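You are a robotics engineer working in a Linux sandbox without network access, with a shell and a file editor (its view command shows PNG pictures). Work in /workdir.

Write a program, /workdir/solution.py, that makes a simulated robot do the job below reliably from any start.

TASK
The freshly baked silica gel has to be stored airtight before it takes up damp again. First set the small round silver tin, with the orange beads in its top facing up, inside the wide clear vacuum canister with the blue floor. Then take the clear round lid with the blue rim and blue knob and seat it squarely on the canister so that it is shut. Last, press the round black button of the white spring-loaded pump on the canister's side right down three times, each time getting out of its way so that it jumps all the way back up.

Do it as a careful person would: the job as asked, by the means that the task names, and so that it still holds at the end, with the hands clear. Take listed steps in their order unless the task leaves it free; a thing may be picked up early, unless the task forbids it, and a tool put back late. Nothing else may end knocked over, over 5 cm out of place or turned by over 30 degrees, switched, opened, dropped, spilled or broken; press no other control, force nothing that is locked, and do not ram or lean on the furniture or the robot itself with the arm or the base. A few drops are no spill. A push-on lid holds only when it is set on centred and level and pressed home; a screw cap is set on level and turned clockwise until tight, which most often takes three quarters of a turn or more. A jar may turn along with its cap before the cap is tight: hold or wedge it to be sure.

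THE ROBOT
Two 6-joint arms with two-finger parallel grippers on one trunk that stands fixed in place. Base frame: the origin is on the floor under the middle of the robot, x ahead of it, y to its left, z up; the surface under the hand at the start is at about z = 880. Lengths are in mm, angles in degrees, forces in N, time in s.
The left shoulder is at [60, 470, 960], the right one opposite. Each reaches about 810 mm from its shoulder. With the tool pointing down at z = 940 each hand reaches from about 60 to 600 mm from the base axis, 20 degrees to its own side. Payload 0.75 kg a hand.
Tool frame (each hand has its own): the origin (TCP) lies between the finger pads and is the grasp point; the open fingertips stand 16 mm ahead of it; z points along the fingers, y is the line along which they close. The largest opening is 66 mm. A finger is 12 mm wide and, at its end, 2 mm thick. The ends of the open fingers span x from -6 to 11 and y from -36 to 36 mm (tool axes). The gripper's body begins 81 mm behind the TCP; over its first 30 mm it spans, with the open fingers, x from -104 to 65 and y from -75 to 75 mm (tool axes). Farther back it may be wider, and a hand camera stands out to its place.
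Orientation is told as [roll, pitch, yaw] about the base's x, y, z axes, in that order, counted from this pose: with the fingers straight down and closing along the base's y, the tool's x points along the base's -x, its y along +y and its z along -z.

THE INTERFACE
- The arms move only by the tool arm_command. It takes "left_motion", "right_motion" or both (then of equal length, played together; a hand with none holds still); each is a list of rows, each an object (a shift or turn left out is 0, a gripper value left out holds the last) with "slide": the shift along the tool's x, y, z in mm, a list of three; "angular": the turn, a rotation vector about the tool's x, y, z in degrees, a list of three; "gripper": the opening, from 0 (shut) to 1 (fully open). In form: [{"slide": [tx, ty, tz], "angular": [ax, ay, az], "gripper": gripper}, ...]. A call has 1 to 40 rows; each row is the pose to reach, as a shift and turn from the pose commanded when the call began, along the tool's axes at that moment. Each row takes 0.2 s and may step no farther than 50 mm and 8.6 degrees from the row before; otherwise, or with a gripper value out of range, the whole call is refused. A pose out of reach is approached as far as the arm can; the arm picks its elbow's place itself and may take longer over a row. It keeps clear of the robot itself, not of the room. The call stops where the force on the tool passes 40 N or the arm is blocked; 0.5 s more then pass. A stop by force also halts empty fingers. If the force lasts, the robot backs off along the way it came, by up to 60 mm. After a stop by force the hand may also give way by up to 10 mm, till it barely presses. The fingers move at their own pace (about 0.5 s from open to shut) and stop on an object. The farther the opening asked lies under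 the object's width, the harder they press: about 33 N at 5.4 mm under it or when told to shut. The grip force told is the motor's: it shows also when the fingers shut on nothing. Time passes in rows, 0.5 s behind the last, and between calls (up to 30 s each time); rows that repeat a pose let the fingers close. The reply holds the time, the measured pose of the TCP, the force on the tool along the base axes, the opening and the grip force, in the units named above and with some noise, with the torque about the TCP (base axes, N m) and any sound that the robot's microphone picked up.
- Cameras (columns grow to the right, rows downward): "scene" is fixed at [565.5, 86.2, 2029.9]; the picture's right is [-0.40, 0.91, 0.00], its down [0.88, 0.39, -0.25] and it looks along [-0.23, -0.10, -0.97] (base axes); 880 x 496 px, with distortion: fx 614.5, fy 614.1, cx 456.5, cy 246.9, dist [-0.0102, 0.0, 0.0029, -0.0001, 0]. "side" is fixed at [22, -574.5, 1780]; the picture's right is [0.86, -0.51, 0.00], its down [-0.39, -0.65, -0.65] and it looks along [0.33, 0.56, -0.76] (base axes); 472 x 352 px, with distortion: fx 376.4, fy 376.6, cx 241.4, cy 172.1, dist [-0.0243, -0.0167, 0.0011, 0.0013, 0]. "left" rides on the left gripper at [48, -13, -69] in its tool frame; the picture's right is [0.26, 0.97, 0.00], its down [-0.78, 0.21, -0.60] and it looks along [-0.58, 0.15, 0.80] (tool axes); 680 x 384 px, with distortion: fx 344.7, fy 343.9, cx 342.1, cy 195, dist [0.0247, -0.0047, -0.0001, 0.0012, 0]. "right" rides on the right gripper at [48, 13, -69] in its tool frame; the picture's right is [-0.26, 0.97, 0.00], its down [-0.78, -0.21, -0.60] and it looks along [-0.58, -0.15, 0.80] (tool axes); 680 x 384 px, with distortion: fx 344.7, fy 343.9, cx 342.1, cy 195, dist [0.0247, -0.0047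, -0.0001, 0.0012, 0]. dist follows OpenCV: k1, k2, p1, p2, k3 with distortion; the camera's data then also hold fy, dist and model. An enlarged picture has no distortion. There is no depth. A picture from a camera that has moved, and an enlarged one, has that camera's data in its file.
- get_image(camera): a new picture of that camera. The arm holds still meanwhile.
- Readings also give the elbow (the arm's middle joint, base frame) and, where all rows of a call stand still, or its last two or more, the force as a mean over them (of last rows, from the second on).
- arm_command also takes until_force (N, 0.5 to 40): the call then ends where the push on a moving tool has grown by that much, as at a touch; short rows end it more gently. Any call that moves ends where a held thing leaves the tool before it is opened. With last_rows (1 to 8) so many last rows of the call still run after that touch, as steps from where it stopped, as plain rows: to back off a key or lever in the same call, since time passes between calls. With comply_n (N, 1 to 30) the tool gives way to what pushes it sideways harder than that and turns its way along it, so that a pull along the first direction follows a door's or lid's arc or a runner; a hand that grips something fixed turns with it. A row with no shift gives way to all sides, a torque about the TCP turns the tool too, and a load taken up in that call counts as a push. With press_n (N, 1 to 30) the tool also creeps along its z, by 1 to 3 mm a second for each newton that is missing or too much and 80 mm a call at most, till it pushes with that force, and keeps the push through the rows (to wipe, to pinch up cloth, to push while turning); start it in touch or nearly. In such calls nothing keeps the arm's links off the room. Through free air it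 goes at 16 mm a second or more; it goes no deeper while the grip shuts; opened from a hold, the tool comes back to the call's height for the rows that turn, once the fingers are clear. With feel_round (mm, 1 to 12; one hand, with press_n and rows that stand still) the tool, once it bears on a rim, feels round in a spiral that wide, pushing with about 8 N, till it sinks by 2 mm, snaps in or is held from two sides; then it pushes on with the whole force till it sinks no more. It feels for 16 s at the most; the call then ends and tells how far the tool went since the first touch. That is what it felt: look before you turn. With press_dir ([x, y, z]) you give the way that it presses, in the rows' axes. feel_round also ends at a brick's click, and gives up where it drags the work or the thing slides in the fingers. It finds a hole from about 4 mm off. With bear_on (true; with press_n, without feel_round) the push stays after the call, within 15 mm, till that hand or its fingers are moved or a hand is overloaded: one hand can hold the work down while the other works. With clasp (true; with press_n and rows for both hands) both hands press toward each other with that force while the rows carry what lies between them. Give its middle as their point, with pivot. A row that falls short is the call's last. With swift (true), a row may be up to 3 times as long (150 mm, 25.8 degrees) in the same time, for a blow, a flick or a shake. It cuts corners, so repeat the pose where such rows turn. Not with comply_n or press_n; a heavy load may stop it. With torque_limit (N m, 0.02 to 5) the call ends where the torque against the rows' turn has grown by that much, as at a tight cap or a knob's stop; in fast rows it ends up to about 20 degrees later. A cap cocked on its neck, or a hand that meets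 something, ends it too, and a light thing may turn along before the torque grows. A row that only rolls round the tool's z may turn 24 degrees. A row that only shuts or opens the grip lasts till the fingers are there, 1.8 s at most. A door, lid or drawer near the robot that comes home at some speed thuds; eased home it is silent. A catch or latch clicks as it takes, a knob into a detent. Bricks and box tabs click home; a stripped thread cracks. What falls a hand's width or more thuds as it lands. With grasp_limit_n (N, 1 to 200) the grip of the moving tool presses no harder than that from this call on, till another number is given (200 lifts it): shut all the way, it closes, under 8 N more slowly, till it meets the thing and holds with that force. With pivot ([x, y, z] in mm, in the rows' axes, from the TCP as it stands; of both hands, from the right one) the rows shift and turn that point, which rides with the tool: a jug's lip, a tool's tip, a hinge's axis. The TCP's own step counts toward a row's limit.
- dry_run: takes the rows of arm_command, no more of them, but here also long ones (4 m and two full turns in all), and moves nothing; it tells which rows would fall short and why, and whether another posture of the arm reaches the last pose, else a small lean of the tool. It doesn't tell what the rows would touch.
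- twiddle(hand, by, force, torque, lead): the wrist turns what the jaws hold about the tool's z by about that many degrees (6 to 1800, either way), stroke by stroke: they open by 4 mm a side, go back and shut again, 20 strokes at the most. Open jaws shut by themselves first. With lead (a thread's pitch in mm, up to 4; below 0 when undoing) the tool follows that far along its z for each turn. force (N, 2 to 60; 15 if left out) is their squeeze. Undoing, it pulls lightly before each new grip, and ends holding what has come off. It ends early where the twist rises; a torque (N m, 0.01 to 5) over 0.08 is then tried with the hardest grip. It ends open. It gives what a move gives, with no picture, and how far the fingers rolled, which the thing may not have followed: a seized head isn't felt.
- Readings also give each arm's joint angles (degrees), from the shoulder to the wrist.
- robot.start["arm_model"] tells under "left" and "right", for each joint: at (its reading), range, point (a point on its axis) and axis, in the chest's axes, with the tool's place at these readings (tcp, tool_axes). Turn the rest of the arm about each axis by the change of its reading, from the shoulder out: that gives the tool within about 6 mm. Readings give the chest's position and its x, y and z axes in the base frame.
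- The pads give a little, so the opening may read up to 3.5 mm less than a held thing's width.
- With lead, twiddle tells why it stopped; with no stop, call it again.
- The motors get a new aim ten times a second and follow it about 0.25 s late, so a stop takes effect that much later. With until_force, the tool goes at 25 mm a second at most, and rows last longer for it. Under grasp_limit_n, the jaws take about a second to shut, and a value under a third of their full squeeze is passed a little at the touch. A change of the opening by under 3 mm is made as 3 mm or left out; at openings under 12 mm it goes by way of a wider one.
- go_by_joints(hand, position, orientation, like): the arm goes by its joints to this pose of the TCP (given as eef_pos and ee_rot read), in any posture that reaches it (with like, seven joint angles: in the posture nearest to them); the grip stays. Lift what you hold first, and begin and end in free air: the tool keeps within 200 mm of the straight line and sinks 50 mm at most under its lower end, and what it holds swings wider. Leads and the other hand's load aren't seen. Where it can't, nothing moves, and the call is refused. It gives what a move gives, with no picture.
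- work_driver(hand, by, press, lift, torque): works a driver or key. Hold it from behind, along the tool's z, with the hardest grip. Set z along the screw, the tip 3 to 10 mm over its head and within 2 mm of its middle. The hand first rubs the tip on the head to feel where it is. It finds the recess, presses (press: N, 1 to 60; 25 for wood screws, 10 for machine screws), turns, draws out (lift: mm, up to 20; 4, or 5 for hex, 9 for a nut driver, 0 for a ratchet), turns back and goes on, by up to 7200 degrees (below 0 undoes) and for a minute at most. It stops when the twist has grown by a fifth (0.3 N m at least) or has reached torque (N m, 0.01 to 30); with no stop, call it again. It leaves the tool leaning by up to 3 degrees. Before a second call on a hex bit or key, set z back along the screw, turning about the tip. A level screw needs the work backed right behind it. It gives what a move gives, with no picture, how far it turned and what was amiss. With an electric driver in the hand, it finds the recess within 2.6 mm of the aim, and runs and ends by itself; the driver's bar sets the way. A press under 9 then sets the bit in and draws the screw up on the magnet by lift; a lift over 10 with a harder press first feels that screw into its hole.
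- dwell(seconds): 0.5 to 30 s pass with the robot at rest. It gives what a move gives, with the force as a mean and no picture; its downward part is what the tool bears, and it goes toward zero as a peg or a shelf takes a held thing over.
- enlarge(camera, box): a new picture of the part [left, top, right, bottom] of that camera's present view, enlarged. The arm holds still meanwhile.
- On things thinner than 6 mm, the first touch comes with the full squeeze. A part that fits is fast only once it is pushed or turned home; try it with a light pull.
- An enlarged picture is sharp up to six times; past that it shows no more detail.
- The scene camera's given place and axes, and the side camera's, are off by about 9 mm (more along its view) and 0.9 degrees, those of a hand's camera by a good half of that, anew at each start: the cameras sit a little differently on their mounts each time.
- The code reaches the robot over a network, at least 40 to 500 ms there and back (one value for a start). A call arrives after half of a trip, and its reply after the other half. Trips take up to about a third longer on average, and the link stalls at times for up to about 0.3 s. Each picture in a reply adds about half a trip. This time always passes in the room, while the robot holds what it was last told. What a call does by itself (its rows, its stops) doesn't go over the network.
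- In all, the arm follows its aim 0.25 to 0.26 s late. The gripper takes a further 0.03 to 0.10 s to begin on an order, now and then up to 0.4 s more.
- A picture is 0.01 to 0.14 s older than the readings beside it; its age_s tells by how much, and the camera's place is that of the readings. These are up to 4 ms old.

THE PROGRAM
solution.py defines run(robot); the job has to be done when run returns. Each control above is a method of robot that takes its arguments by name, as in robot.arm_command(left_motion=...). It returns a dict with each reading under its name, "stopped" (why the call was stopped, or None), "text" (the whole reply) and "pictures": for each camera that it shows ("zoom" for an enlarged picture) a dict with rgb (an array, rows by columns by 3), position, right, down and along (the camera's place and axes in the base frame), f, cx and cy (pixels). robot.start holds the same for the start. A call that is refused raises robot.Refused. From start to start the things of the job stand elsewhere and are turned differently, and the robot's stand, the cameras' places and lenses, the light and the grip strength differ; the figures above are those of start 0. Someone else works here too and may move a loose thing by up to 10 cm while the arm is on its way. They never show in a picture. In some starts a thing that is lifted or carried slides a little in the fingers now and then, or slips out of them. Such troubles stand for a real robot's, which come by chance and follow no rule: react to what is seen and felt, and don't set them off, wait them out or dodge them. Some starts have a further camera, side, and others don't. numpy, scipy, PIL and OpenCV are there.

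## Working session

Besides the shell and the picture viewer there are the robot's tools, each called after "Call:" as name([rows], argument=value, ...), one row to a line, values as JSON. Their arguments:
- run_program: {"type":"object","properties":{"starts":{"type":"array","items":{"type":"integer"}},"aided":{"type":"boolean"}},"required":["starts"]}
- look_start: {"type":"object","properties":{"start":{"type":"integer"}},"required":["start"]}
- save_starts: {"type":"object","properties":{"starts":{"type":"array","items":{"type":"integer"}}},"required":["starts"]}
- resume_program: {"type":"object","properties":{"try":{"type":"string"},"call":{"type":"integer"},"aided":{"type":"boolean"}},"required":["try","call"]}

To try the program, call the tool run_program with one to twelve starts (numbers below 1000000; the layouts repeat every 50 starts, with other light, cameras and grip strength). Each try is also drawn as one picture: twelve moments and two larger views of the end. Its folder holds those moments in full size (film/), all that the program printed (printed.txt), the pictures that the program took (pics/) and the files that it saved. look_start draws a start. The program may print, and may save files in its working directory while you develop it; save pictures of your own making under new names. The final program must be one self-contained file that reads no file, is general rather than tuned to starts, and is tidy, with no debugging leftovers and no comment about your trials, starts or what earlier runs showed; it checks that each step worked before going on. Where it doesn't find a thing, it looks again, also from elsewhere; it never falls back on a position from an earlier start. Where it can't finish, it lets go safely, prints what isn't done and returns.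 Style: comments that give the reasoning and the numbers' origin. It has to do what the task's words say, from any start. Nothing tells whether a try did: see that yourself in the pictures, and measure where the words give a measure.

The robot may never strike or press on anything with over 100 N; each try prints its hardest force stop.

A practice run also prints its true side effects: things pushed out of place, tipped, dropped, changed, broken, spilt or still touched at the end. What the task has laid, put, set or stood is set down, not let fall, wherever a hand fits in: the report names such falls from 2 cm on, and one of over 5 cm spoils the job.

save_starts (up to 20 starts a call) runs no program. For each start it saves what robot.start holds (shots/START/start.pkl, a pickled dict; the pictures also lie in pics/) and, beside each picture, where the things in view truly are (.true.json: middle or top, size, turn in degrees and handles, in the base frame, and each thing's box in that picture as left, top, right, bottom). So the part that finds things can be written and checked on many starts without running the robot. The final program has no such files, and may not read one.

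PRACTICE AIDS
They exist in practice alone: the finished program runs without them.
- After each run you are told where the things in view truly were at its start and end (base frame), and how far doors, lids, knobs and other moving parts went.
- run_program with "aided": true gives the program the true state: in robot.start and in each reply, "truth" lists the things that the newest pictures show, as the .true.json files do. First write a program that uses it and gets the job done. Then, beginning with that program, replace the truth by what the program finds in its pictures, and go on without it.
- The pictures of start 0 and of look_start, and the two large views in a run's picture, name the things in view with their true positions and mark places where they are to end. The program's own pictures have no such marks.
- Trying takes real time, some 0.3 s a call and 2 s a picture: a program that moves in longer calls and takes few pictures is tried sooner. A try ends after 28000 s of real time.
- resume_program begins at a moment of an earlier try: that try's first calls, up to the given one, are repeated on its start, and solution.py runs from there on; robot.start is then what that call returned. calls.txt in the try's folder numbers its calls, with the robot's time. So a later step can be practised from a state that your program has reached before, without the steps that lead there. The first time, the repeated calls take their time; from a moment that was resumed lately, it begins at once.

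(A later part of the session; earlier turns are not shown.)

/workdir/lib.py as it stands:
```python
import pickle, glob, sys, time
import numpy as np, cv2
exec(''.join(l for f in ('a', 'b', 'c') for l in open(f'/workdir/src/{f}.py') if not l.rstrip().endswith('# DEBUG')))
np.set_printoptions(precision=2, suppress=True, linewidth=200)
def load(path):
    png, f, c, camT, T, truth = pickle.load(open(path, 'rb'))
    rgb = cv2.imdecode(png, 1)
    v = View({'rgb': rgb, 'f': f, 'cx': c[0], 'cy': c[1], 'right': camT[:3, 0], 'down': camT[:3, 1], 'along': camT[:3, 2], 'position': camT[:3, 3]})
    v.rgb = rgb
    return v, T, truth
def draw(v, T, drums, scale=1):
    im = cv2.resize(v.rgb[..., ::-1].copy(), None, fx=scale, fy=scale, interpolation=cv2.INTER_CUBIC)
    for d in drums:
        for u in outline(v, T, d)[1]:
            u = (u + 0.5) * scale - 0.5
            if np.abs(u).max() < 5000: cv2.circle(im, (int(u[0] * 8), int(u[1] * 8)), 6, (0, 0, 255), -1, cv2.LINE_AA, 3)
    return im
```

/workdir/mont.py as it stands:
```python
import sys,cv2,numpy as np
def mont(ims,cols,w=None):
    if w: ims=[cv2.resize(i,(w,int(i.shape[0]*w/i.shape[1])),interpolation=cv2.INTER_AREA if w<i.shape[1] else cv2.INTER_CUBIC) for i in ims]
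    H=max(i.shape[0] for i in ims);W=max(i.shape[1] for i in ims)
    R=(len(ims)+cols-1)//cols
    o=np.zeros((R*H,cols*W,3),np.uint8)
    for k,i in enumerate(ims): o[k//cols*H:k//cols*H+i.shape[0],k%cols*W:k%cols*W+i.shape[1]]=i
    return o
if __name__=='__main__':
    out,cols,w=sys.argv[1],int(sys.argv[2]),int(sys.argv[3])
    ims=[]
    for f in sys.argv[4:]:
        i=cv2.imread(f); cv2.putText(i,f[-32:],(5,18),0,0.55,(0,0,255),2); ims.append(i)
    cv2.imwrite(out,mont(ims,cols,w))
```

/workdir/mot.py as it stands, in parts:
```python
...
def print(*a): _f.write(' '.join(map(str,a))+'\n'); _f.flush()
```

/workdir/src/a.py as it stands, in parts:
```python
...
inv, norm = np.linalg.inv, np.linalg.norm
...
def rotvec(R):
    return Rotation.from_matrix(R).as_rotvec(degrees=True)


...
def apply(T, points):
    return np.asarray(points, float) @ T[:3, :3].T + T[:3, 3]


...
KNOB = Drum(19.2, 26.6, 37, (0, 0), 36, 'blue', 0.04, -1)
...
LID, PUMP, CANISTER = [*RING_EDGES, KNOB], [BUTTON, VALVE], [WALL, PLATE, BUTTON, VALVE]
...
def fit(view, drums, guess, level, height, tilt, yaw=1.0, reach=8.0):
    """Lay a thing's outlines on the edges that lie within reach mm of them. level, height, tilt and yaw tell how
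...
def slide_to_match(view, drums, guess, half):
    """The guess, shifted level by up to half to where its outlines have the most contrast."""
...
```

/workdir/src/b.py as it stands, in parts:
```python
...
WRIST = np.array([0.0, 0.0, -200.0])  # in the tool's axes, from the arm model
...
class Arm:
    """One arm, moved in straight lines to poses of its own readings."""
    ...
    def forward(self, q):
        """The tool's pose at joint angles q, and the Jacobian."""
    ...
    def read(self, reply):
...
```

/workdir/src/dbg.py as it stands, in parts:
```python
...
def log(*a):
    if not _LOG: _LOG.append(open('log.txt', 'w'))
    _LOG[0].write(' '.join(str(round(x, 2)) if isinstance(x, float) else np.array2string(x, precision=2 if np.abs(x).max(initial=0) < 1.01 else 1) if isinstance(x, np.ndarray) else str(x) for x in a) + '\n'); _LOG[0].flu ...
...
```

```bash
cd /workdir && sed -n '1,/===== seat_lid/p' runs/025_start3/log.txt | grep -vE "^bare|pump S|plate S|can S|sighting" | cut -c1-150 | tail -n +14
```

```text
  r [ 308 -263  937] err [-0.3  1.   0.2] [ 0.2 -0.3 -0.4] sag [1 2 0] F [-1  0  7] w 66.0  
  fit7 tin H [ 352.2 -224.4  886.3] [ 2.7 -0.1  0.1] [0. 0.] true [384.0, -309.0, 891.0] 0
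TROUBLE the tin isn't where it was
  r [ 308 -262 1085] err [ 1.6 -0.9 -0.9] [0.2 0.  0. ] sag [1 1 0] F [ 2  3 -8] w 66.0  
  r [ 290 -475 1160] err [-0.1 -0.1 -0.5] [0.4 0.  0.4] sag [-1  1  1] F [ -9   1 -10] w 66.0  
swing 0.0 20.0
  r [ 295 -355 1085] err [-2.   0.3  0. ] [-0.2  0.1 -0.1] sag [-1  2  1] F [10  3  8] w 66.0  
  r [ 295 -355 1008] err [0.3 0.8 0.8] [-0.  -0.3  0. ] sag [1 1 1] F [-1  1  7] w 66.0  
  fit11 tin H [ 383.6 -302.2  885.1] [ 2.2 -1.1  0.1] [1. 0.] true [384.0, -309.0, 891.0] 0
  r [ 327 -332  961] err [-1.1  1.5 -0.5] [-0.1  0.3 -0.1] sag [1 1 1] F [-2  1  8] w 66.0  
  fit12 tin H [ 385.8 -308.6  885. ] [ 1.8 -1.2  0.1] [1. 0.] true [384.0, -309.0, 891.0] 0
  r [ 334 -335  936] err [ 0.8 -1.4 -0.4] [-0.1 -0.1 -0.2] sag [ 2 -1  1] F [-2  1  6] w 66.0  
  fit13 tin H [ 386.8 -310.8  885.4] [ 1.9 -1.3  0.1] [1. 0.] true [384.0, -309.0, 891.0] 0
  r [ 337 -336  911] err [1.  0.4 0.7] [-0.1  0.2 -0.2] sag [1 0 2] F [0 0 9] w 66.0  
  fit14 tin H [ 387.5 -312.8  885.9] [ 1.9 -1.5  0.1] [1. 0.] true [384.0, -309.0, 891.0] 0
  r [ 358 -328  912] err [ 0.4 -0.8 -0.2] [ 0.2 -0.   0.1] sag [0 0 1] F [-8 -6  2] w 66.0  
  fit15 tin H [ 387.5 -312.9  885.7] [ 1.8 -1.3  0.1] [0.99 0.  ] true [384.0, -309.0, 891.0] 0
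  r [ 381 -317  913] err [-0.9  1.9 -0.1] [-0.1  0.2  0.4] sag [0 1 1] F [-10  -6  -1] w 66.0  
  fit16 tin H [ 387.6 -310.7  885.2] [ 1.9 -1.1  0.1] [0.75 0.  ] true [385.0, -308.0, 891.0] 0
  r [ 381 -317  913] err [-0.5  2.4  0.3] [-0.3 -0.   0.1] sag [ 1 -1  1] F [-6 -5  2] w 64.5  
way in 35 0 597.0 [16 16  0] 20.07
  r [ 380 -314 1085] err [  0.8  -1.  -75.8] [-0.1 -0.3  0.1] sag [ 1 -1  1] F [-2 -1 -1] w 0.0 stopped in row 6 (right hand): the held thing left the
TROUBLE what the right hand held has slipped out
  r [ 381 -315 1009] err [ 0.3 -0.3  0. ] [ 0.  -0.1  0. ] sag [ 1 -1  1] F [3 0 2] w 66.0  
  r [ 381 -316 1085] err [ 0.8 -0.5 -0.9] [-0.6 -0.3 -0.1] sag [ 1 -1  1] F [ 4  1 -8] w 66.0  
  r [ 290 -475 1160] err [ 0.  -0.3  1.1] [ 0.6 -0.1  0. ] sag [ 0 -1  2] F [ -9   1 -12] w 66.0  
swing 0.0 20.0
  r [ 299 -355 1085] err [-0.5  0.1  0.2] [-0.4 -0.1 -0.1] sag [0 0 1] F [10  4  6] w 66.0  
  r [ 299 -355 1008] err [-0.4  0.1 -0.5] [ 0.  -0.   0.2] sag [0 0 1] F [-2 -1  7] w 66.0  
  fit20 tin H [ 386.8 -301.6  884.9] [ 2.2 -1.2  0.1] [1. 0.] true [388.0, -309.0, 891.0] 0
  r [ 330 -332  960] err [-0.7 -0.2 -0.1] [-0.2  0.1 -0.2] sag [ 1 -1  1] F [ 0 -1  9] w 66.0  
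  fit21 tin H [ 388.8 -307.6  884.8] [ 1.8 -1.1  0.1] [1. 0.] true [388.0, -309.0, 891.0] 0
  r [ 337 -334  936] err [ 1.1 -1.1  0.2] [0.1 0.  0. ] sag [2 0 1] F [-1  0  9] w 66.0  
  fit22 tin H [ 390.  -309.8  885.7] [ 1.9 -1.1  0.1] [1. 0.] true [388.0, -309.0, 891.0] 0
  r [ 340 -335  912] err [-0.   0.3  0.4] [ 0.1 -0.1  0. ] sag [0 1 1] F [-1  1  8] w 66.0  
  fit23 tin H [ 391.  -311.8  886.2] [ 1.9 -1.5  0.1] [1. 0.] true [388.0, -309.0, 891.0] 0
  r [ 362 -327  913] err [0.1 0.3 0.1] [-0.1  0.1  0.1] sag [0 1 1] F [-11  -3   2] w 66.0  
  fit24 tin H [ 390.4 -312.1  885.5] [ 1.8 -1.3  0.1] [0.94 0.  ] true [388.0, -309.0, 891.0] 0
  r [ 384 -316  913] err [-0.1  0.4 -0.7] [ 0.  -0.  -0.2] sag [0 0 1] F [-11  -6  -1] w 66.0  
  fit25 tin H [ 390.3 -312.1  885.2] [ 1.9 -1.1  0.1] [0.71 0.  ] true [388.0, -309.0, 891.0] 0
  r [ 384 -316  913] err [ 0.   0.7 -0.6] [-0.2  0.1 -0.4] sag [0 0 1] F [-10  -7   1] w 63.9  
way in 56 -20 580.0 [56 32  0] 25.36
  r [ 384 -315 1085] err [ -0.5   1.2 -61.8] [-0.3  0.2  0.4] sag [0 0 1] F [ 3 -1  0] w 0.0 stopped in row 6 (right hand): the held thing left the to
TROUBLE what the right hand held has slipped out
  r [ 383 -314 1023] err [-0.2  0.1 -0.1] [ 0.1  0.  -0. ] sag [0 0 1] F [2 0 0] w 66.0  
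  r [ 383 -314 1085] err [ 0.3  0.1 -1.4] [-0.   0.1  0.4] sag [0 0 1] F [ 3  1 -9] w 66.0  
  r [ 290 -475 1160] err [ 1.  -1.1  0.8] [ 0.5 -0.3 -0.3] sag [0 0 3] F [ -9   1 -12] w 66.0  
swing 0.0 20.0
  r [ 302 -354 1085] err [-1.7  0.2  0.6] [-0.4  0.1  0.1] sag [-1  1  2] F [9 3 8] w 66.0  
  r [ 302 -354 1008] err [0.7 0.2 0.1] [ 0.1 -0.1 -0.1] sag [1 1 1] F [-2 -2  7] w 66.0  
  fit29 tin H [ 388.1 -303.2  885.1] [ 2.2 -1.1  0.1] [1. 0.] true [389.0, -310.0, 891.0] 0
  r [ 331 -333  961] err [-1.1  0.6 -0.3] [-0.2 -0.1  0.4] sag [0 0 1] F [-2  0  8] w 66.0  
  fit30 tin H [ 390.1 -309.1  885.1] [ 1.8 -1.1  0.1] [1. 0.] true [389.0, -310.0, 891.0] 0
  r [ 338 -335  936] err [ 0.1 -0.6  0.4] [ 0.1  0.1 -0.4] sag [1 0 2] F [0 0 8] w 66.0  
  fit31 tin H [ 391.1 -311.1  885.6] [ 1.9 -1.2  0.1] [1. 0.] true [389.0, -310.0, 891.0] 0
  r [ 341 -336  912] err [0.8 0.1 0.4] [ 0.  -0.2  0. ] sag [1 0 1] F [-2  0  7] w 66.0  
  fit32 tin H [ 392.  -313.1  886.1] [ 1.8 -1.5  0.1] [1. 0.] true [389.0, -310.0, 891.0] 0
  r [ 363 -328  913] err [ 0.3  0.5 -0.1] [-0.1  0.1  0.2] sag [0 0 1] F [-11  -4   1] w 66.0  
  fit33 tin H [ 391.6 -313.1  885.5] [ 1.8 -1.4  0.1] [0.94 0.  ] true [389.0, -310.0, 891.0] 0
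  r [ 385 -317  913] err [0.4 0.7 0.2] [-0.  -0.  -0.2] sag [0 0 1] F [-10  -6  -1] w 66.0  
  fit34 tin H [ 391.5 -313.2  885.2] [ 1.8 -1.1  0.1] [0.71 0.  ] true [389.0, -310.0, 891.0] 0
  r [ 385 -317  913] err [-0.1  1.4  0.4] [-0.3  0.1  0.2] sag [ 0 -1  1] F [-10  -3   0] w 63.9  
way in 35 0 597.0 [16 16  0] 20.96
  r [ 385 -316 1085] err [-1.2 -0.6 -2.8] [ 0.   0.6 -0. ] sag [ 0 -1  1] F [ 3  1 -8] w 63.9  
  r [ 463   24 1085] err [ 0.2  2.5 -7.2] [-0.9 -0.1  0. ] sag [1 0 3] F [-18 -24 -13] w 63.9  
  r [ 481   46 1025] err [ 2.  -1.9 -1.1] [-0.2  0.1  0. ] sag [ 1 -3 11] F [-20 -22  -8] w 63.9  
  r [489  57 990] err [ 0.5  0.7 -1.5] [-0.  -0.2 -0. ] sag [-1 -1 12] F [14 15  6] w 0.0 stopped in row 5 (right hand): the held thing left the tool;
  r [ 481   46 1025] err [-1.  -0.5  7.9] [ 1.  -0.7 -0.2] sag [-1 -1 12] F [ 8 10 -4] w 0.0  
TROUBLE what the right hand held has slipped out
  r [ 481   46 1025] err [-1.6 -0.9 12. ] [ 1.3 -0.8 -0.1] sag [0 0 4] F [ 1  1 -7] w 66.0  
  r [ 466   29 1085] err [ 0.2 -0.1  0.3] [ 0.1 -0.  -0. ] sag [0 0 4] F [ 2  3 -8] w 66.0  
  r [ 290 -475 1160] err [-2.4 -3.4  1.1] [ 1.7 -0.5 -0.1] sag [-1  0  4] F [ 3  1 -7] w 66.0  
===== seat_lid
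```

```bash
cd /workdir && sed -n '/===== seat_lid/,$p' runs/025_start14/log.txt | cut -c1-150 | head -16; for s in 7 12; do echo "== $s"; grep -B6 -A3 TROUBLE runs/025_start$s/log.txt | cut -c1-170; done; grep -c "PICTURE HEARD" runs/025*/log.txt | grep -v ":0"; grep -h stopped runs/025*/log.txt | cut -c1-120
```

```text
===== seat_lid
  fit15 pump S [542.1  11.2 879.9] [-0.89 -0.43  0.04] [1. 1.] true [540.0, 10.0, 886.0]
sighting [500.5 298.  880. ] 1.0
  fit16 lid S [501.7 300.6 876.2] [-0.83 -0.36  0.  ] [1.   1.   0.89] true [500.0, 300.0, 898.0] 0
off seat [-40.1 289.5 -83.8]
lid tilt 39
  l [ 408  336 1085] err [ 0.8 -0.3 -4.7] [ 0.5  0.7 -0.1] sag [0 0 0] F [3 0 8] w 66.0  
  l [ 408  336 1026] err [-0.8  0.2  0.4] [-0.  -0.1 -0. ] sag [-1  0  5] F [ 3 -2  7] w 66.0  
left mount [-2.1  0.8 -5.6  0.2 -0.4  0.1] 0.94
  fit17 lid H [502.9 311.1 877. ] [ 4.9 -0.9  0.1] [0.22 0.3  0.78] true [500.0, 300.0, 898.0] 0
  l [458 320 967] err [-0.8  0.7 -0.6] [ 0.   0.1 -0. ] sag [0 0 4] F [3 0 7] w 66.0  
  fit18 lid H [503.1 299.8 874.5] [ 3.4 -2.   0. ] [0.23 0.31 0.06] true [500.0, 300.0, 898.0] 0
TROUBLE the lid isn't where it was
  l [ 457  321 1085] err [ 0.8 -1.5  0.4] [ 0.2 -0.1  0.2] sag [ 1 -1  5] F [  1   0 -10] w 66.0  
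  l [ 290  475 1160] err [-0.2  0.9  4.2] [-0.8 -0.7 -0. ] sag [0 1 4] F [  0   0 -10] w 66.0  
  fit19 pump S [542.1  11.2 879.9] [-0.89 -0.43  0.04] [1. 1.] true [540.0, 10.0, 886.0]
== 7
way in 35 0 580.0 [24 24  0] 27.57
  r [ 386 -275 1085] err [ 0.8 -0.6 -2. ] [-0.3  0.3  0.1] sag [1 1 2] F [  0   1 -12] w 63.6  
  r [ 481    9 1085] err [ 2.8  2.1 -8.5] [-0.9  0.2 -0.2] sag [1 1 4] F [-22 -26 -15] w 63.6  
bare 0 86
  r [ 486   14 1032] err [-2.  -2.6 31.1] [-1.3  0.5  0. ] sag [-2 -1 12] F [-21 -24 -14] w 63.6 stopped in row 3 (right hand): the force on the tool passed its limit  
  r [ 486   14 1032] err [-1.6 -1.6 27.3] [-1.   0.3 -0. ] sag [-2 -1 12] F [-22 -26 -14] w 63.6 stopped in row 3 (right hand): the force on the tool passed its limit  
TROUBLE the right hand was stopped on its way
  r [ 478    6 1085] err [ 1.3  0.6 -1.6] [-0.1 -0.3 -0. ] sag [-2 -1 12] F [ -2  -2 -11] w 63.6  
  r [ 421 -450 1096] err [-3.1 -2.1  9.1] [ 1.8 -0.5  0.3] sag [-4 -1 14] F [14  2  5] w 63.6  
sighting [ 542.5 -129.   880. ] 0.94713545
== 12
way in 50 -10 580.0 [48 32  0] 25.7
  r [ 490 -248 1085] err [ 3.  -0.1 -1.4] [-0.2  0.6 -0. ] sag [ 2 -1  4] F [  0  -1 -10] w 64.7  
  r [ 558    9 1085] err [ 1.9  0.9 -8.4] [-0.8  0.   0.1] sag [-1 -1  6] F [-23 -26 -13] w 64.7  
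bare 0 86
  r [ 562   12 1029] err [-2.3 -1.9 32.4] [-1.   0.4 -0.1] sag [-3 -2 14] F [-24 -25 -11] w 64.7 stopped in row 3 (right hand): the force on the tool passed its limit  
  r [ 562   12 1029] err [-1.8 -2.  25. ] [-1.   0.2 -0.3] sag [-3 -2 14] F [-16 -17  -7] w 64.7 stopped in row 3 (right hand): the force on the tool passed its limit  
TROUBLE the right hand was stopped on its way
  r [ 556    7 1085] err [-0.  -2.1  5.8] [ 0.  -0.6  0. ] sag [-3 -2 14] F [-22 -22 -12] w 64.7  
  r [ 424 -450 1088] err [-1.3 -2.   3.9] [ 1.6 -0.6  0. ] sag [-3  0  8] F [15  0  5] w 63.8  
sighting [ 595. -143.  880.] 0.9880098
  r [ 415 -178  961] err [16.  -0.1 52.7] [ 4.  -7.1 -0.9] sag [0 2 4] F [-8 -6  9] w 0.7 stopped in row 2 (right hand):
  r [ 562   12 1029] err [-2.3 -1.9 32.4] [-1.   0.4 -0.1] sag [-3 -2 14] F [-24 -25 -11] w 64.7 stopped in row 3 (right
  r [ 562   12 1029] err [-1.8 -2.  25. ] [-1.   0.2 -0.3] sag [-3 -2 14] F [-16 -17  -7] w 64.7 stopped in row 3 (right
TROUBLE the right hand was stopped on its way
  r [ 436 -141  959] err [ 4.8  5.5 52.6] [ 4.  -4.7 -0.3] sag [0 0 8] F [-7 -7  6] w 0.9 stopped in row 2 (right hand):
  r [430 -92 951] err [ 7.9  3.2 73.1] [ 6.4 -7.  -0.6] sag [ 0 -1  5] F [-8 -6 10] w 1.3 stopped in row 2 (right hand):
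  r [ 380 -314 1085] err [  0.8  -1.  -75.8] [-0.1 -0.3  0.1] sag [ 1 -1  1] F [-2 -1 -1] w 0.0 stopped in row 6 (right 
  r [ 384 -315 1085] err [ -0.5   1.2 -61.8] [-0.3  0.2  0.4] sag [0 0 1] F [ 3 -1  0] w 0.0 stopped in row 6 (right han
  r [489  57 990] err [ 0.5  0.7 -1.5] [-0.  -0.2 -0. ] sag [-1 -1 12] F [14 15  6] w 0.0 stopped in row 5 (right hand):
  r [434 -93 956] err [ 6.9  2.  63. ] [ 5.3 -5.9  0. ] sag [-1  0 10] F [-6 -5 11] w 0.8 stopped in row 2 (right hand):
  r [ 486   14 1032] err [-2.  -2.6 31.1] [-1.3  0.5  0. ] sag [-2 -1 12] F [-21 -24 -14] w 63.6 stopped in row 3 (right
  r [ 486   14 1032] err [-1.6 -1.6 27.3] [-1.   0.3 -0. ] sag [-2 -1 12] F [-22 -26 -14] w 63.6 stopped in row 3 (right
TROUBLE the right hand was stopped on its way
  r [ 435 -134  964] err [ 4.8  2.8 52.5] [ 4.3 -4.7 -0.1] sag [-1  0  6] F [-8 -8  7] w 1.0 stopped in row 2 (right han
```

```bash
cd /workdir && python3 mont.py v/m.png 2 680 runs/025_start14/fit_017_lid.jpg runs/025_start14/fit_018_lid.jpg runs/025_start3/fit_034_tin.jpg $(ls runs/025_start4/fit_*_tin.jpg | tail -1); cat > t15.py <<'E'
from lib import *
class R: pass
rows=[]
for d in sorted(glob.glob('runs/02[015]_start*')):
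    n=int(d.split('start')[1]); r=R(); r.start=pickle.load(open(f'shots/{n}/start.pkl','rb'))
    arms={s:Arm(r,s) for s in ('left','right')}
    J=pickle.load(open(d+'/jlog.pkl','rb')); best={}
    for side,q,qc,lag,held,stopped,Jac,F,sag in J:
        a=arms[side]; T=a.forward(q)[0]; w=apply(T,WRIST)-a.shoulder; L=norm(w)
        if F[2]>13 and F[2]>0.6*norm(F[:2]): continue
        k=int(L//10*10); best[k]=max(best.get(k,0),norm(F[:3])); rows.append((L,norm(F[:3])))
    print(d[5:],' '.join(f'{k}:{best[k]:.0f}' for k in sorted(best) if k>=500))
E
python3 t15.py
```

```text
020_start19 500:19 510:17 540:22 550:25 560:25 570:33 580:37 590:37
020_start22 500:18 510:12 520:22 550:22 580:21 590:37
020_start8 500:20 510:10 520:24 530:22 540:25 570:30
021_start17 500:20 530:23 540:22 550:29 560:34 570:11 580:28 590:36 600:32
021_start2 500:19 510:20 530:22 550:10 560:27 570:34 580:38 590:36
021_start20 500:9 510:23 520:26 530:22 540:29 590:35 600:27
021_start28 500:17 510:12 540:24 550:27 560:31 580:29 590:33 600:29
021_start3 500:22 510:10 520:22 530:26 550:25 580:5 590:38 600:27
021_start30 500:18 510:15 520:12 540:25 560:33 570:34 580:38 590:38 600:8
021_start33 500:23 510:21 540:24 550:16 560:31 570:30 580:33 590:36 600:22
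021_start38 500:15 510:9 520:9 530:22 540:29 560:25 570:34 590:32
021_start4 520:13 540:28 550:39 560:3 580:9 590:34
021_start5 500:16 530:23 540:21 550:26 560:33 570:26 580:34 590:30
021_start6 500:18 540:22 550:29 560:26 570:33 580:38 590:36
021_start7 600:35
025_start10 530:26 540:27 550:24 560:30 580:34 590:31
025_start11 500:19 510:18 520:22 530:10 540:24 550:29 560:27 570:31 580:29 590:30 600:12
025_start12 500:17 510:21 530:22 540:26 550:20 560:34 570:36 580:25 590:38 600:32
025_start13 500:22 510:21 520:22 540:24 550:27 560:34 570:38 580:35 590:37
025_start14 560:31 570:37 580:20 590:35 600:29
025_start15 500:16 510:2 530:22 540:29 550:29 560:27 570:33 580:32 590:30
025_start16 520:24 530:24 540:8 550:29 560:30 570:36 590:35
025_start18 500:22 510:20 520:25 530:23 550:18 580:38 590:35
025_start3 500:22 510:17 520:23 530:27 550:25 590:32 600:29
025_start4 500:22 510:20 520:23 530:29 560:22 580:36 590:37 600:8
025_start7 500:23 510:23 530:24 550:31 560:36 570:39 580:8 590:37 600:33
025_start9 500:21 510:21 540:23 560:34 570:33 580:31 590:33 600:12
```

View /workdir/v/m.png

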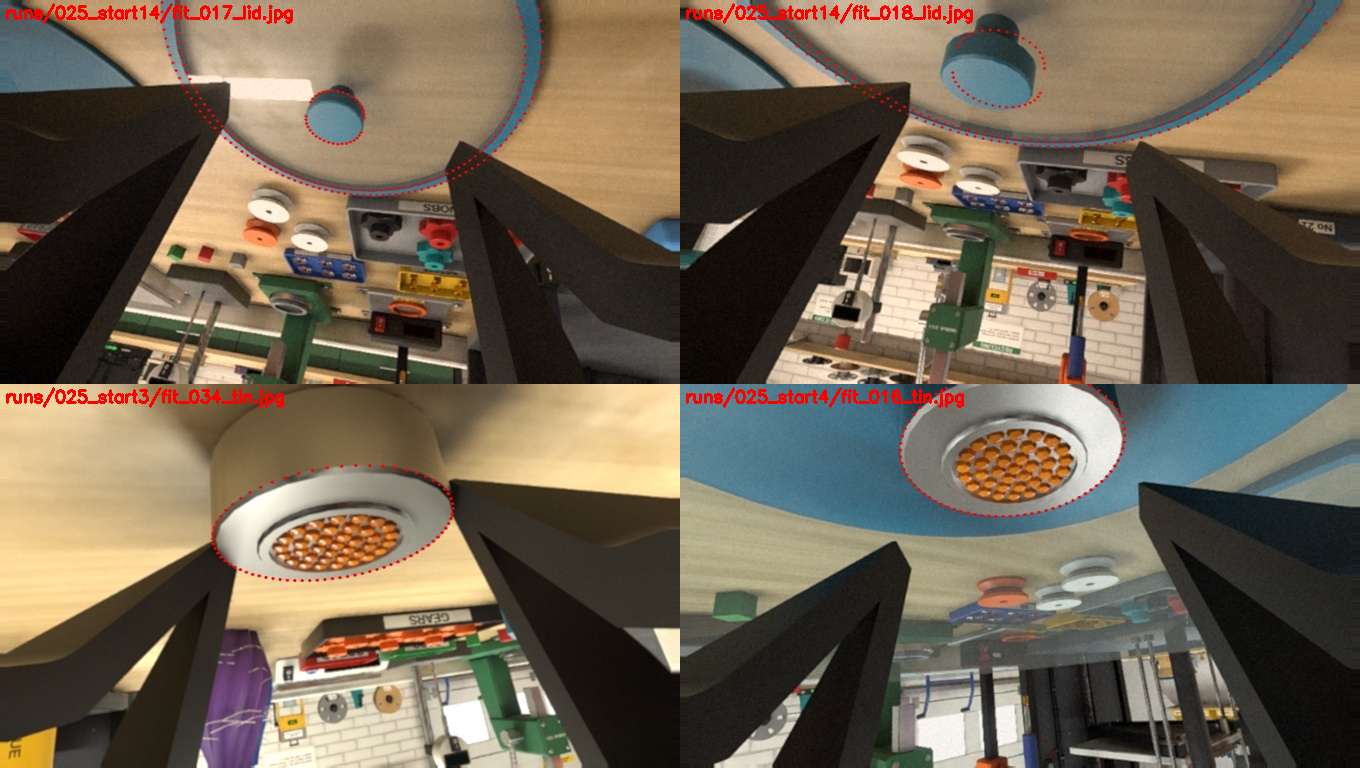

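```bash
cd /workdir && cat > t16.py <<'E'
from lib import *
import re
for d in sorted(glob.glob('runs/02[015]_start*')):
    L=open(d+'/log.txt').read()
    for part in L.split('lid tilt')[1:2]:
        ids=[int(x) for x in re.findall(r'fit(\d+) lid H',part)]
        vs=[load(f'{d}/fit_{i:03d}_lid.pkl') for i in ids]
        row=[]
        for mode in (0,1):
            T=vs[0][1]; s=[]
            for v,_,_ in vs[1:]:
                if mode: T=slide_to_match(v,[KNOB],T,16)
                T,fo=fit(v,LID,T,3,3,1,reach=6); s.append(f'{fo[:2].sum():.1f}/{fo[2]:.1f}')
            row.append(' '.join(s)+f' {T[:3,3].round(1)} {rotvec(T[:3,:3])[:2].round(1)}')
        print(d[5:],' | '.join(row))
E
python3 t16.py
```

```text
020_start19 0.9/0.9 0.7/0.9 0.2/0.7 [449.4 301.9 878.2] [ 1.2 -0.3] | 0.9/0.9 0.7/0.9 0.3/0.7 [449.5 301.9 878.2] [ 1.2 -0.3]
020_start22 0.9/0.9 0.7/0.8 0.4/0.3 [447.6 400.4 877.3] [-1.   1.8] | 0.9/0.9 0.7/0.8 0.4/0.2 [451.5 398.8 877. ] [-0.6  2.2]
020_start8 0.8/0.9 0.6/0.9 0.3/0.6 [447.2 250.2 879.1] [-2.1  2.4] | 0.8/0.9 0.6/0.9 0.3/0.7 [448.1 250.1 878.8] [-2.2  2.2]
021_start17 0.9/0.9 0.7/0.9 0.5/0.8 [449.5 300.4 877.9] [1.4 0.2] | 0.9/0.9 0.6/0.9 0.5/0.8 [449.6 300.3 877.9] [1.4 0.2]
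021_start2 0.8/1.0 0.6/0.9 0.4/0.6 [448.9 294.7 879.8] [ 2.9 -1.9] | 0.8/1.0 0.6/0.8 0.3/0.6 [449.  294.6 879.8] [ 2.9 -1.9]
021_start20 0.8/0.9 0.6/0.8 0.4/0.6 [449.9 349.6 879.4] [ 0.2 -0.2] | 0.8/0.9 0.6/0.8 0.4/0.6 [450.  349.6 879.4] [ 0.2 -0.3]
021_start28 0.8/0.9 0.6/0.8 0.4/0.8 [499.1 351.9 879. ] [-0.8  0.4] | 0.8/0.9 0.6/0.8 0.4/0.8 [499.1 351.9 879. ] [-0.8  0.4]
021_start3 0.4/0.9 0.3/0.8 0.2/0.2 [451.4 351.  887.2] [-3.9 -0.1] | 0.4/0.9 0.3/0.8 0.2/0.2 [451.4 351.  887.2] [-3.9 -0.1]
021_start30 0.6/0.9 0.3/0.8 0.1/0.3 [547.8 304.6 877.4] [1.5 0.3] | 0.6/0.9 0.3/0.8 0.1/0.4 [560.4 301.5 877.8] [1.7 1.7]
021_start33 0.8/0.9 0.6/0.8 0.4/0.3 [448.9 297.8 879.9] [ 4.3 -1.5] | 0.8/0.9 0.6/0.8 0.3/0.4 [450.5 297.  879.2] [ 4.6 -1.7]
021_start38 1.0/0.4 0.8/0.9 0.3/0.6 [490.1 284.6 888.3] [ 0.6 -3.8] | 0.9/0.9 0.8/0.9 0.3/0.6 [489.7 284.8 888.4] [ 0.6 -3.7]
021_start4 0.7/0.9 0.5/0.8 0.2/0.5 [448.3 353.6 878.3] [-0.1  1.4] | 0.7/0.9 0.5/0.8 0.2/0.5 [448.2 353.7 878.4] [-0.1  1.4]
021_start5 0.8/0.9 0.6/0.9 0.4/0.4 [448.9 302.7 878.8] [-2.2  2.5] | 0.8/0.9 0.6/0.9 0.4/0.2 [454.8 300.3 878.5] [-1.9  3.3]
021_start6 0.8/0.9 0.6/0.9 0.4/0.8 [449.5 293.5 883.5] [ 4.4 -3.8] | 0.8/0.9 0.6/0.9 0.4/0.8 [449.5 293.5 883.5] [ 4.4 -3.8]
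025_start10 0.7/0.9 0.6/0.8 0.2/0.7 [498.6 300.7 875.5] [2.  1.3] | 0.7/0.9 0.6/0.9 0.2/0.7 [499.4 300.5 875.3] [1.8 0.8]
025_start11 0.6/0.9 0.5/0.9 0.1/0.5 [449.1 308.1 870.7] [0.2 5.8] | 0.6/0.9 0.5/0.9 0.1/0.5 [449.2 308.1 870.7] [0.2 5.8]
025_start12 0.7/0.9 0.5/0.6 0.2/0.6 [498.3 301.4 880.4] [ 1.5 -0.6] | 0.7/0.9 0.5/0.6 0.2/0.6 [498.2 301.4 880.4] [ 1.5 -0.6]
025_start13 0.8/0.9 0.7/0.8 0.3/0.6 [448.6 297.9 881.9] [ 0.6 -1.8] | 0.8/0.9 0.7/0.8 0.3/0.6 [448.6 297.9 881.9] [ 0.6 -1.8]
025_start14 0.5/0.1 [503.1 299.8 874.5] [ 3.4 -2. ] | 0.5/0.8 [499.9 296.4 877.7] [ 4.1 -1. ]
025_start15 0.7/0.9 0.6/0.9 0.3/0.6 [449.6 303.  879.5] [ 0.4 -0. ] | 0.7/0.9 0.6/0.9 0.3/0.6 [449.8 303.1 879.4] [ 0.5 -0.1]
025_start16 0.7/0.9 0.6/0.9 0.2/0.5 [446.5 251.6 879.6] [-1.2  1. ] | 0.7/0.9 0.6/0.9 0.2/0.7 [450.6 251.  878.7] [-1.7  0.3]
025_start18 0.7/0.9 0.6/0.9 0.4/0.6 [450.1 351.3 882.2] [ 0.7 -1.5] | 0.7/0.9 0.6/0.9 0.4/0.6 [450.2 351.3 882.1] [ 0.7 -1.5]
025_start3 0.5/0.9 0.3/0.8 0.1/0.2 [452.3 351.5 886.5] [-3.6 -0.3] | 0.5/0.9 0.3/0.8 0.2/0.2 [453.2 352.2 886.3] [-3.8 -0.3]
025_start4 0.7/0.9 0.4/0.8 0.2/0.5 [448.3 353.1 878.4] [-0.2  1.2] | 0.7/0.9 0.4/0.8 0.2/0.5 [448.5 353.1 878.3] [-0.2  1.2]
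025_start7 0.7/0.9 0.6/0.8 0.4/0.7 [450.2 300.1 877.8] [ 1.7 -0.1] | 0.7/0.9 0.6/0.8 0.4/0.7 [450.2 300.1 877.8] [ 1.7 -0.1]
025_start9 0.7/0.9 0.5/0.8 0.3/0.6 [447.8 295.  887.3] [-1.9 -2.9] | 0.7/0.9 0.5/0.8 0.3/0.6 [447.7 295.  887.4] [-1.9 -2.9]
```

```bash
cd /workdir && wc -l src/*.py && cat mk.sh && cat src/a.py
```

```text
  277 src/a.py
  293 src/b.py
  384 src/c.py
   37 src/dbg.py
    9 src/exphead.py
 1000 total
cat src/a.py src/b.py src/c.py src/dbg.py > solution.py; python3 -c "import ast;ast.parse(open('solution.py').read())"
"""Put the silica gel tin into the vacuum canister, seat the lid and work the pump three times.

The scene camera finds the things, but only to 3 cm, and the arms' readings are off by up to 1 cm. So every grasp
and the pump are homed in on with the hand's own camera, and the lid is centred by measuring it and the canister in
one picture, where the camera's error cancels. The right hand takes the tin and the pump, the left hand the lid.
Lengths are in mm, angles in degrees, poses are 4 x 4 matrices.
"""
from collections import namedtuple
from itertools import chain, product

import cv2
import numpy as np
from scipy.spatial.transform import Rotation

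inv, norm = np.linalg.inv, np.linalg.norm
UP = np.array([0.0, 0.0, 1.0])
TABLE = 880.0


class Trouble(Exception):
    """Something is not as expected; the step is begun again with a fresh look."""


# ---------------------------------------------------------------------------------------------------- poses

def turn(degrees):
    return Rotation.from_rotvec(degrees, degrees=True).as_matrix()


def rotvec(R):
    return Rotation.from_matrix(R).as_rotvec(degrees=True)


def pose(p, R=np.eye(3)):
    T = np.eye(4)
    T[:3, :3], T[:3, 3] = R, p
    return T


def apply(T, points):
    return np.asarray(points, float) @ T[:3, :3].T + T[:3, 3]


def shifted(T, by):
    return pose(T[:3, 3] + by, T[:3, :3])


def nudge(T, by):
    """T shifted by by[:3] and turned about its own origin by by[3:], in base axes."""
    return pose(T[:3, 3] + by[:3], turn(by[3:]) @ T[:3, :3])


def between(A, B):
    """The nudge that takes pose A to pose B."""
    return np.r_[B[:3, 3] - A[:3, 3], rotvec(B[:3, :3] @ A[:3, :3].T)]


def flattened(T):
    """T without its height and tilt."""
    return pose(T[:3, 3] * [1, 1, 0], turn(rotvec(T[:3, :3]) * UP))


def heading(azimuth):
    return turn(azimuth * UP)[:, 0]


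def circle(n):
    a = np.arange(n) * 2 * np.pi / n
    return np.stack([np.cos(a), np.sin(a), 0 * a], axis=1)


# ---------------------------------------------------------------------------------------------------- the things

# A drum is an upright cylinder on a thing: its radius (below 0 for a hole), bottom, top and axis in the thing's
# frame, whose origin is under its middle; how many points are taken round it; and the picture map that falls at its
# outline, by how much at least and from what value at least. The sizes are the things' own, measured in enlarged
# pictures from several sides.
Drum = namedtuple('Drum', 'r z0 z1 at n map fall least')
FLOOR, RIM, STROKE = 6, 85, 45  # the canister's floor and rim over its foot, and the pump's travel
TIN_TOP = Drum(32.7, 18.5, 18.5, (0, 0), 72, 'blue', 0.025, -1)  # its side mirrors the bench and shows no edge
RING = Drum(126, 0, 6.8, (0, 0), 120, 'blue', 0.04, 0.15)
KNOB = Drum(19.2, 26.6, 37, (0, 0), 36, 'blue', 0.04, -1)
WALL = Drum(125.4, 0, RIM, (0, 0), 120, 'blue', 0.012, -1)  # clear, but it takes some of the wood's yellow
PLATE = Drum(125, 0, FLOOR, (0, 0), 60, 'blue', 0.04, 0.1)
BUTTON = Drum(18.7, 136.7, 147, (-50, -150), 36, 'dark', 0.06, -1)
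VALVE = Drum(11, 42, 46, (55, -150), 24, 'red', 0.1, -1)
TIN = [TIN_TOP, TIN_TOP._replace(map='red', fall=0.06)]  # grey before wood, and grey before the blue parts
RING_EDGES = [RING, RING._replace(r=-117.4, z0=RING.z1)]
LID, PUMP, CANISTER = [*RING_EDGES, KNOB], [BUTTON, VALVE], [WALL, PLATE, BUTTON, VALVE]
BUTTON_ALONE = [BUTTON._replace(at=(0, 0), z0=BUTTON.z0 - BUTTON.z1, z1=0)]  # origin in the middle of its top


# ---------------------------------------------------------------------------------------------------- seeing

class View:
    """One picture, free of distortion, with its camera's pose T and the maps that things are found in."""

    def __init__(self, picture):
        rgb, self.f, self.c = picture['rgb'], picture['f'], np.array([picture['cx'], picture['cy']])
        if 'dist' in picture:
            given, wanted = (np.array([[self.f, 0, self.c[0]], [0, fy, self.c[1]], [0, 0, 1]])
                             for fy in (picture['fy'], self.f))
            grid = cv2.initUndistortRectifyMap(given, np.array(picture['dist'], float), None, wanted,
                                               rgb.shape[1::-1], cv2.CV_32FC1)
            rgb = cv2.remap(rgb, *grid, cv2.INTER_CUBIC, borderMode=cv2.BORDER_REPLICATE)
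        self.rgb = rgb  # DEBUG
        self.size = np.array(rgb.shape[1::-1])
        axes = np.array([picture['right'], picture['down'], picture['along']]).T
        self.T = pose(picture['position'], Rotation.from_matrix(axes).as_matrix())
        r, g, b = cv2.split(cv2.GaussianBlur(rgb.astype(np.float32), (0, 0), 0.7))
        # As a ratio, 'blue' hardly depends on the light: -0.2 on wood, 0 on grey, 0.35 on the blue parts.
        blue, dark = (b - r) / (b + r + 60), 1 - np.maximum(np.maximum(r, g), b) / 255
        self.maps = {'blue': blue, 'red': -blue, 'dark': dark, 'robot': np.float32((dark > 0.75) & (blue < 0.1))}

    def project(self, points):
        q = apply(inv(self.T), points)
        return self.c + self.f * q[..., :2] / np.maximum(q[..., 2:], 1)

    def pixels_per_mm(self, point):
        return self.f / norm(point - self.T[:3, 3])

    def sample(self, name, uv):
        """The map's values at pixels uv (rows x columns x 2); NaN outside the picture."""
        uv = uv.astype(np.float32)
        return cv2.remap(self.maps[name], uv[..., 0], uv[..., 1], cv2.INTER_LINEAR,
                         borderMode=cv2.BORDER_CONSTANT, borderValue=np.nan)

    def rings(self, name, spots, radius, height, n=24, R=np.eye(3)):
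        """The map on a ring over each spot, level unless R gives its axes there."""
        ring = (radius * circle(n) + height * UP) @ np.swapaxes(R, -1, -2)
        return self.sample(name, self.project(spots[:, None] + ring))

    def edge(self, name, uv, out, reach):
        """Where the map falls most steeply within reach pixels of uv along out, and by how much."""
        t = np.arange(-reach - 1.5, reach + 1.6, 0.5)
        values = self.sample(name, uv[:, None] + t[:, None] * out[:, None])
        fall = np.nan_to_num(values[:, :-4] - values[:, 4:], nan=-9)
        k, i = fall[:, 1:-1].argmax(1) + 1, np.arange(len(uv))
        a, b, c = fall[i, k - 1], fall[i, k], fall[i, k + 1]
        peak = (b >= a) & (b >= c) & (np.minimum(a, c) > -9)
        offset = t[k + 2] + peak * 0.25 * (a - c) / np.minimum(a - 2 * b + c, -1e-6)  # top of the parabola
        return uv + offset[:, None] * out, np.where(peak, b, 0)


def outline(view, T, drum):
    """The drum's silhouette in the view: its points in the thing's frame, their pixels and outward normals."""
    eye, out = apply(inv(T), view.T[:3, 3]), circle(drum.n)
    points = drum.r * out + [*drum.at, 0]
    points[:, 2] = np.where(((eye - points) * out).sum(1) > 0, drum.z0, drum.z1)  # the near side ends at its foot
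    uv = view.project(apply(T, points))
    normal = (view.project(apply(T, points + np.cross(UP, out))) - uv)[:, ::-1] * [-1, 1]
    return points, uv, normal / (norm(normal, axis=1)[:, None] + 1e-9)


def refine(misses, x, sigma, scale):
    """Gauss-Newton on misses(x), in pixels, that hardly heeds those beyond scale; sigma ties x to zero."""
    for _ in range(5):
        r = misses(x)
        J = np.stack([(misses(x + d) - r) / 0.01 for d in 0.01 * np.eye(len(x))], axis=1)
        w = 1 / (1 + (r / scale) ** 2) ** 2 / max(scale, 1) ** 2
        x = x - np.linalg.solve(J.T @ (J * w[:, None]) + np.diag(sigma ** -2.0), J.T @ (w * r) + x / sigma ** 2)
    return x


def fit(view, drums, guess, level, height, tilt, yaw=1.0, reach=8.0):
    """Lay a thing's outlines on the edges that lie within reach mm of them. level, height, tilt and yaw tell how
    unsure the guess is. Gives the pose and, for each drum, the share of its outline that was found."""
    x, sigma = np.zeros(6), np.array([level, level, height, tilt, tilt, yaw], float)
    for share in (1, 0.7, 0.45, 0.25, 0.12, 0.1):
        T, found = nudge(guess, x), []
        pixels = max(2.0, share * reach * view.pixels_per_mm(T[:3, 3]))
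        for k, drum in enumerate(drums):
            points, uv, out = outline(view, T, drum)
            hit, fall = view.edge(drum.map, uv, out, pixels)
            good = (fall > drum.fall) & (view.sample(drum.map, (hit - 2 * out)[None])[0] > drum.least)
            if drum.map != 'dark':
                good &= view.sample('robot', np.stack([hit - 3 * out, hit + 3 * out])).max(0) < 0.5
            found.append((np.full(good.sum(), k), points[good], hit[good], out[good]))
        owner, points, hit, out = map(np.concatenate, zip(*found))

        def misses(x):
            return ((view.project(apply(nudge(guess, x), points)) - hit) * out).sum(1)

        x = refine(misses, x, sigma, pixels / 2)
    close = owner[np.abs(misses(x)) < 1.2]
    T, shares = nudge(guess, x), np.bincount(close, minlength=len(drums)) / [drum.n for drum in drums]
    show(view, T, drums, shares)  # DEBUG
    return T, shares


def share_of(contrast, full):
    """How much of each ring shows a contrast, from 0 to 1; what lies outside the picture counts a little."""
    return np.nan_to_num(np.clip(contrast / full, 0, 1), nan=0.2).mean(1)


def tin_score(view, spots):
    """A bright grey ring with orange in it and another colour round it; gears are black and pulleys plain there."""
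    ring = view.rings('blue', spots, 27.5, 19, 16)
    grey = np.clip(1.5 - np.abs(ring) / 0.1, 0, 1) * (view.rings('dark', spots, 27.5, 19, 16) < 0.7)
    beads = sum(view.rings('blue', spots, r, 21, 16) for r in (4, 9, 14)) / 3
    around = view.rings('blue', spots, 39, 19, 16)
    return share_of(grey * (ring - beads), 0.06) * share_of(np.abs(ring - around), 0.06)


def resting(spots, canister):
    """Place and axes of a lid that has come to lie with its middle over each spot: level on the bench or on the
    rim, or leaning with one edge on the bench and its underside on the rim (with its other edge on the wall, if
    it is too far off for that)."""
    away = (spots - canister[:3, 3]) * [1, 1, 0]
    apart = norm(away, axis=1) + 1e-6
    gap, slope = apart - WALL.r, 0.5
    for _ in range(5):
        slope = np.arctan2(RIM, np.abs(gap) + RING.r * np.cos(slope))
    slope = np.minimum(slope, np.arccos(np.clip(gap / RING.r, 0, 1))) * (gap > 0)
    height = np.where(gap > 0, RING.r * np.sin(slope), RIM)
    return spots + np.outer(height, UP), turn(np.cross(UP, away) * (np.degrees(slope) / apart)[:, None])


def lid_score(view, spots, R):
    """A thin blue ring with a blue knob over its middle."""
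    ring, inside, outside = (view.rings('blue', spots, r, 5, 40, R) for r in (121.5, 108, 135))
    knob = view.rings('blue', spots, 10, KNOB.z1, 8, R)
    return share_of(ring - np.maximum(inside, outside), 0.15) * (0.7 + 0.3 * share_of(knob, 0.1))


def valve_score(view, spots):
    """A red dot on blue: it marks the canister with its lid on or off."""
    inside, outside = (view.rings('blue', spots, r, VALVE.z1, 10) for r in (7, 16))
    return share_of(np.minimum(outside, -inside), 0.15)


def best_spot(view, score, middle, half, step):
    """The place level with middle, within half (x, y) of it, that scores best, and its score."""
    x, y = np.meshgrid(*(np.arange(-h, h + 0.1, step) for h in half))
    spots = np.stack([x.ravel(), y.ravel(), 0 * x.ravel()], axis=1) + middle
    scores = np.concatenate([score(view, part) for part in np.array_split(spots, len(spots) // 20000 + 1)])
    return spots[scores.argmax()], scores.max()


def round_the_valve(view, valve):
    """The canister's pose from the spot under its valve: the turn at which the blue block and the button show."""
    turns = turn(np.arange(-180, 180.0)[:, None] * UP)

    def at(x, y):
        return valve + turns @ [x - VALVE.at[0], y - VALVE.at[1], 0]

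    inside, outside = (view.rings('dark', at(*BUTTON.at), r, BUTTON.z1, 16) for r in (13, 25))
    score = (share_of(inside - outside, 0.3) + share_of(view.rings('blue', at(10, -150), 16, 40), 0.15)
             + share_of(view.rings('blue', at(0, 0), 80, FLOOR), 0.1))
    return pose(at(0, 0)[score.argmax()], turns[score.argmax()])


def slide_to_match(view, drums, guess, half):
    """The guess, shifted level by up to half to where its outlines have the most contrast."""
    shapes = [(drum, *outline(view, guess, drum._replace(n=24))) for drum in drums]
    pixels = 3.5 * view.pixels_per_mm(guess[:3, 3])

    def score(view, spots):
        total = 0
        for drum, points, _, out in shapes:
            uv = view.project(spots[:, None] + points @ guess[:3, :3].T)
            contrast = view.sample(drum.map, uv - pixels * out) - view.sample(drum.map, uv + pixels * out)
            total += share_of(contrast, 5 * drum.fall)
        return total

    return pose(best_spot(view, score, guess[:3, 3], (half, half), 2)[0], guess[:3, :3])


def search_and_fit(view, drums, guess, half):
    """For a hand's first look. Its camera may be turned by 6 degrees from the reading, and a fit that begins so far
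    off may settle on the wrong edges, so the best of several beginnings is taken."""
    eye = view.T[:3, 3]
    starts = (pose(eye, turn([x, y, 0])) @ shifted(guess, -eye) for x, y in product((-4, 0, 4), repeat=2))
    QUIET.append(1)  # DEBUG
    fits = [fit(view, drums, slide_to_match(view, drums, T, half), 10, 10, 3, 3, reach=14) for T in starts]
    QUIET.pop()  # DEBUG
    return fit(view, drums, max(fits, key=lambda found: found[1].sum())[0], 10, 10, 3, 3)
```

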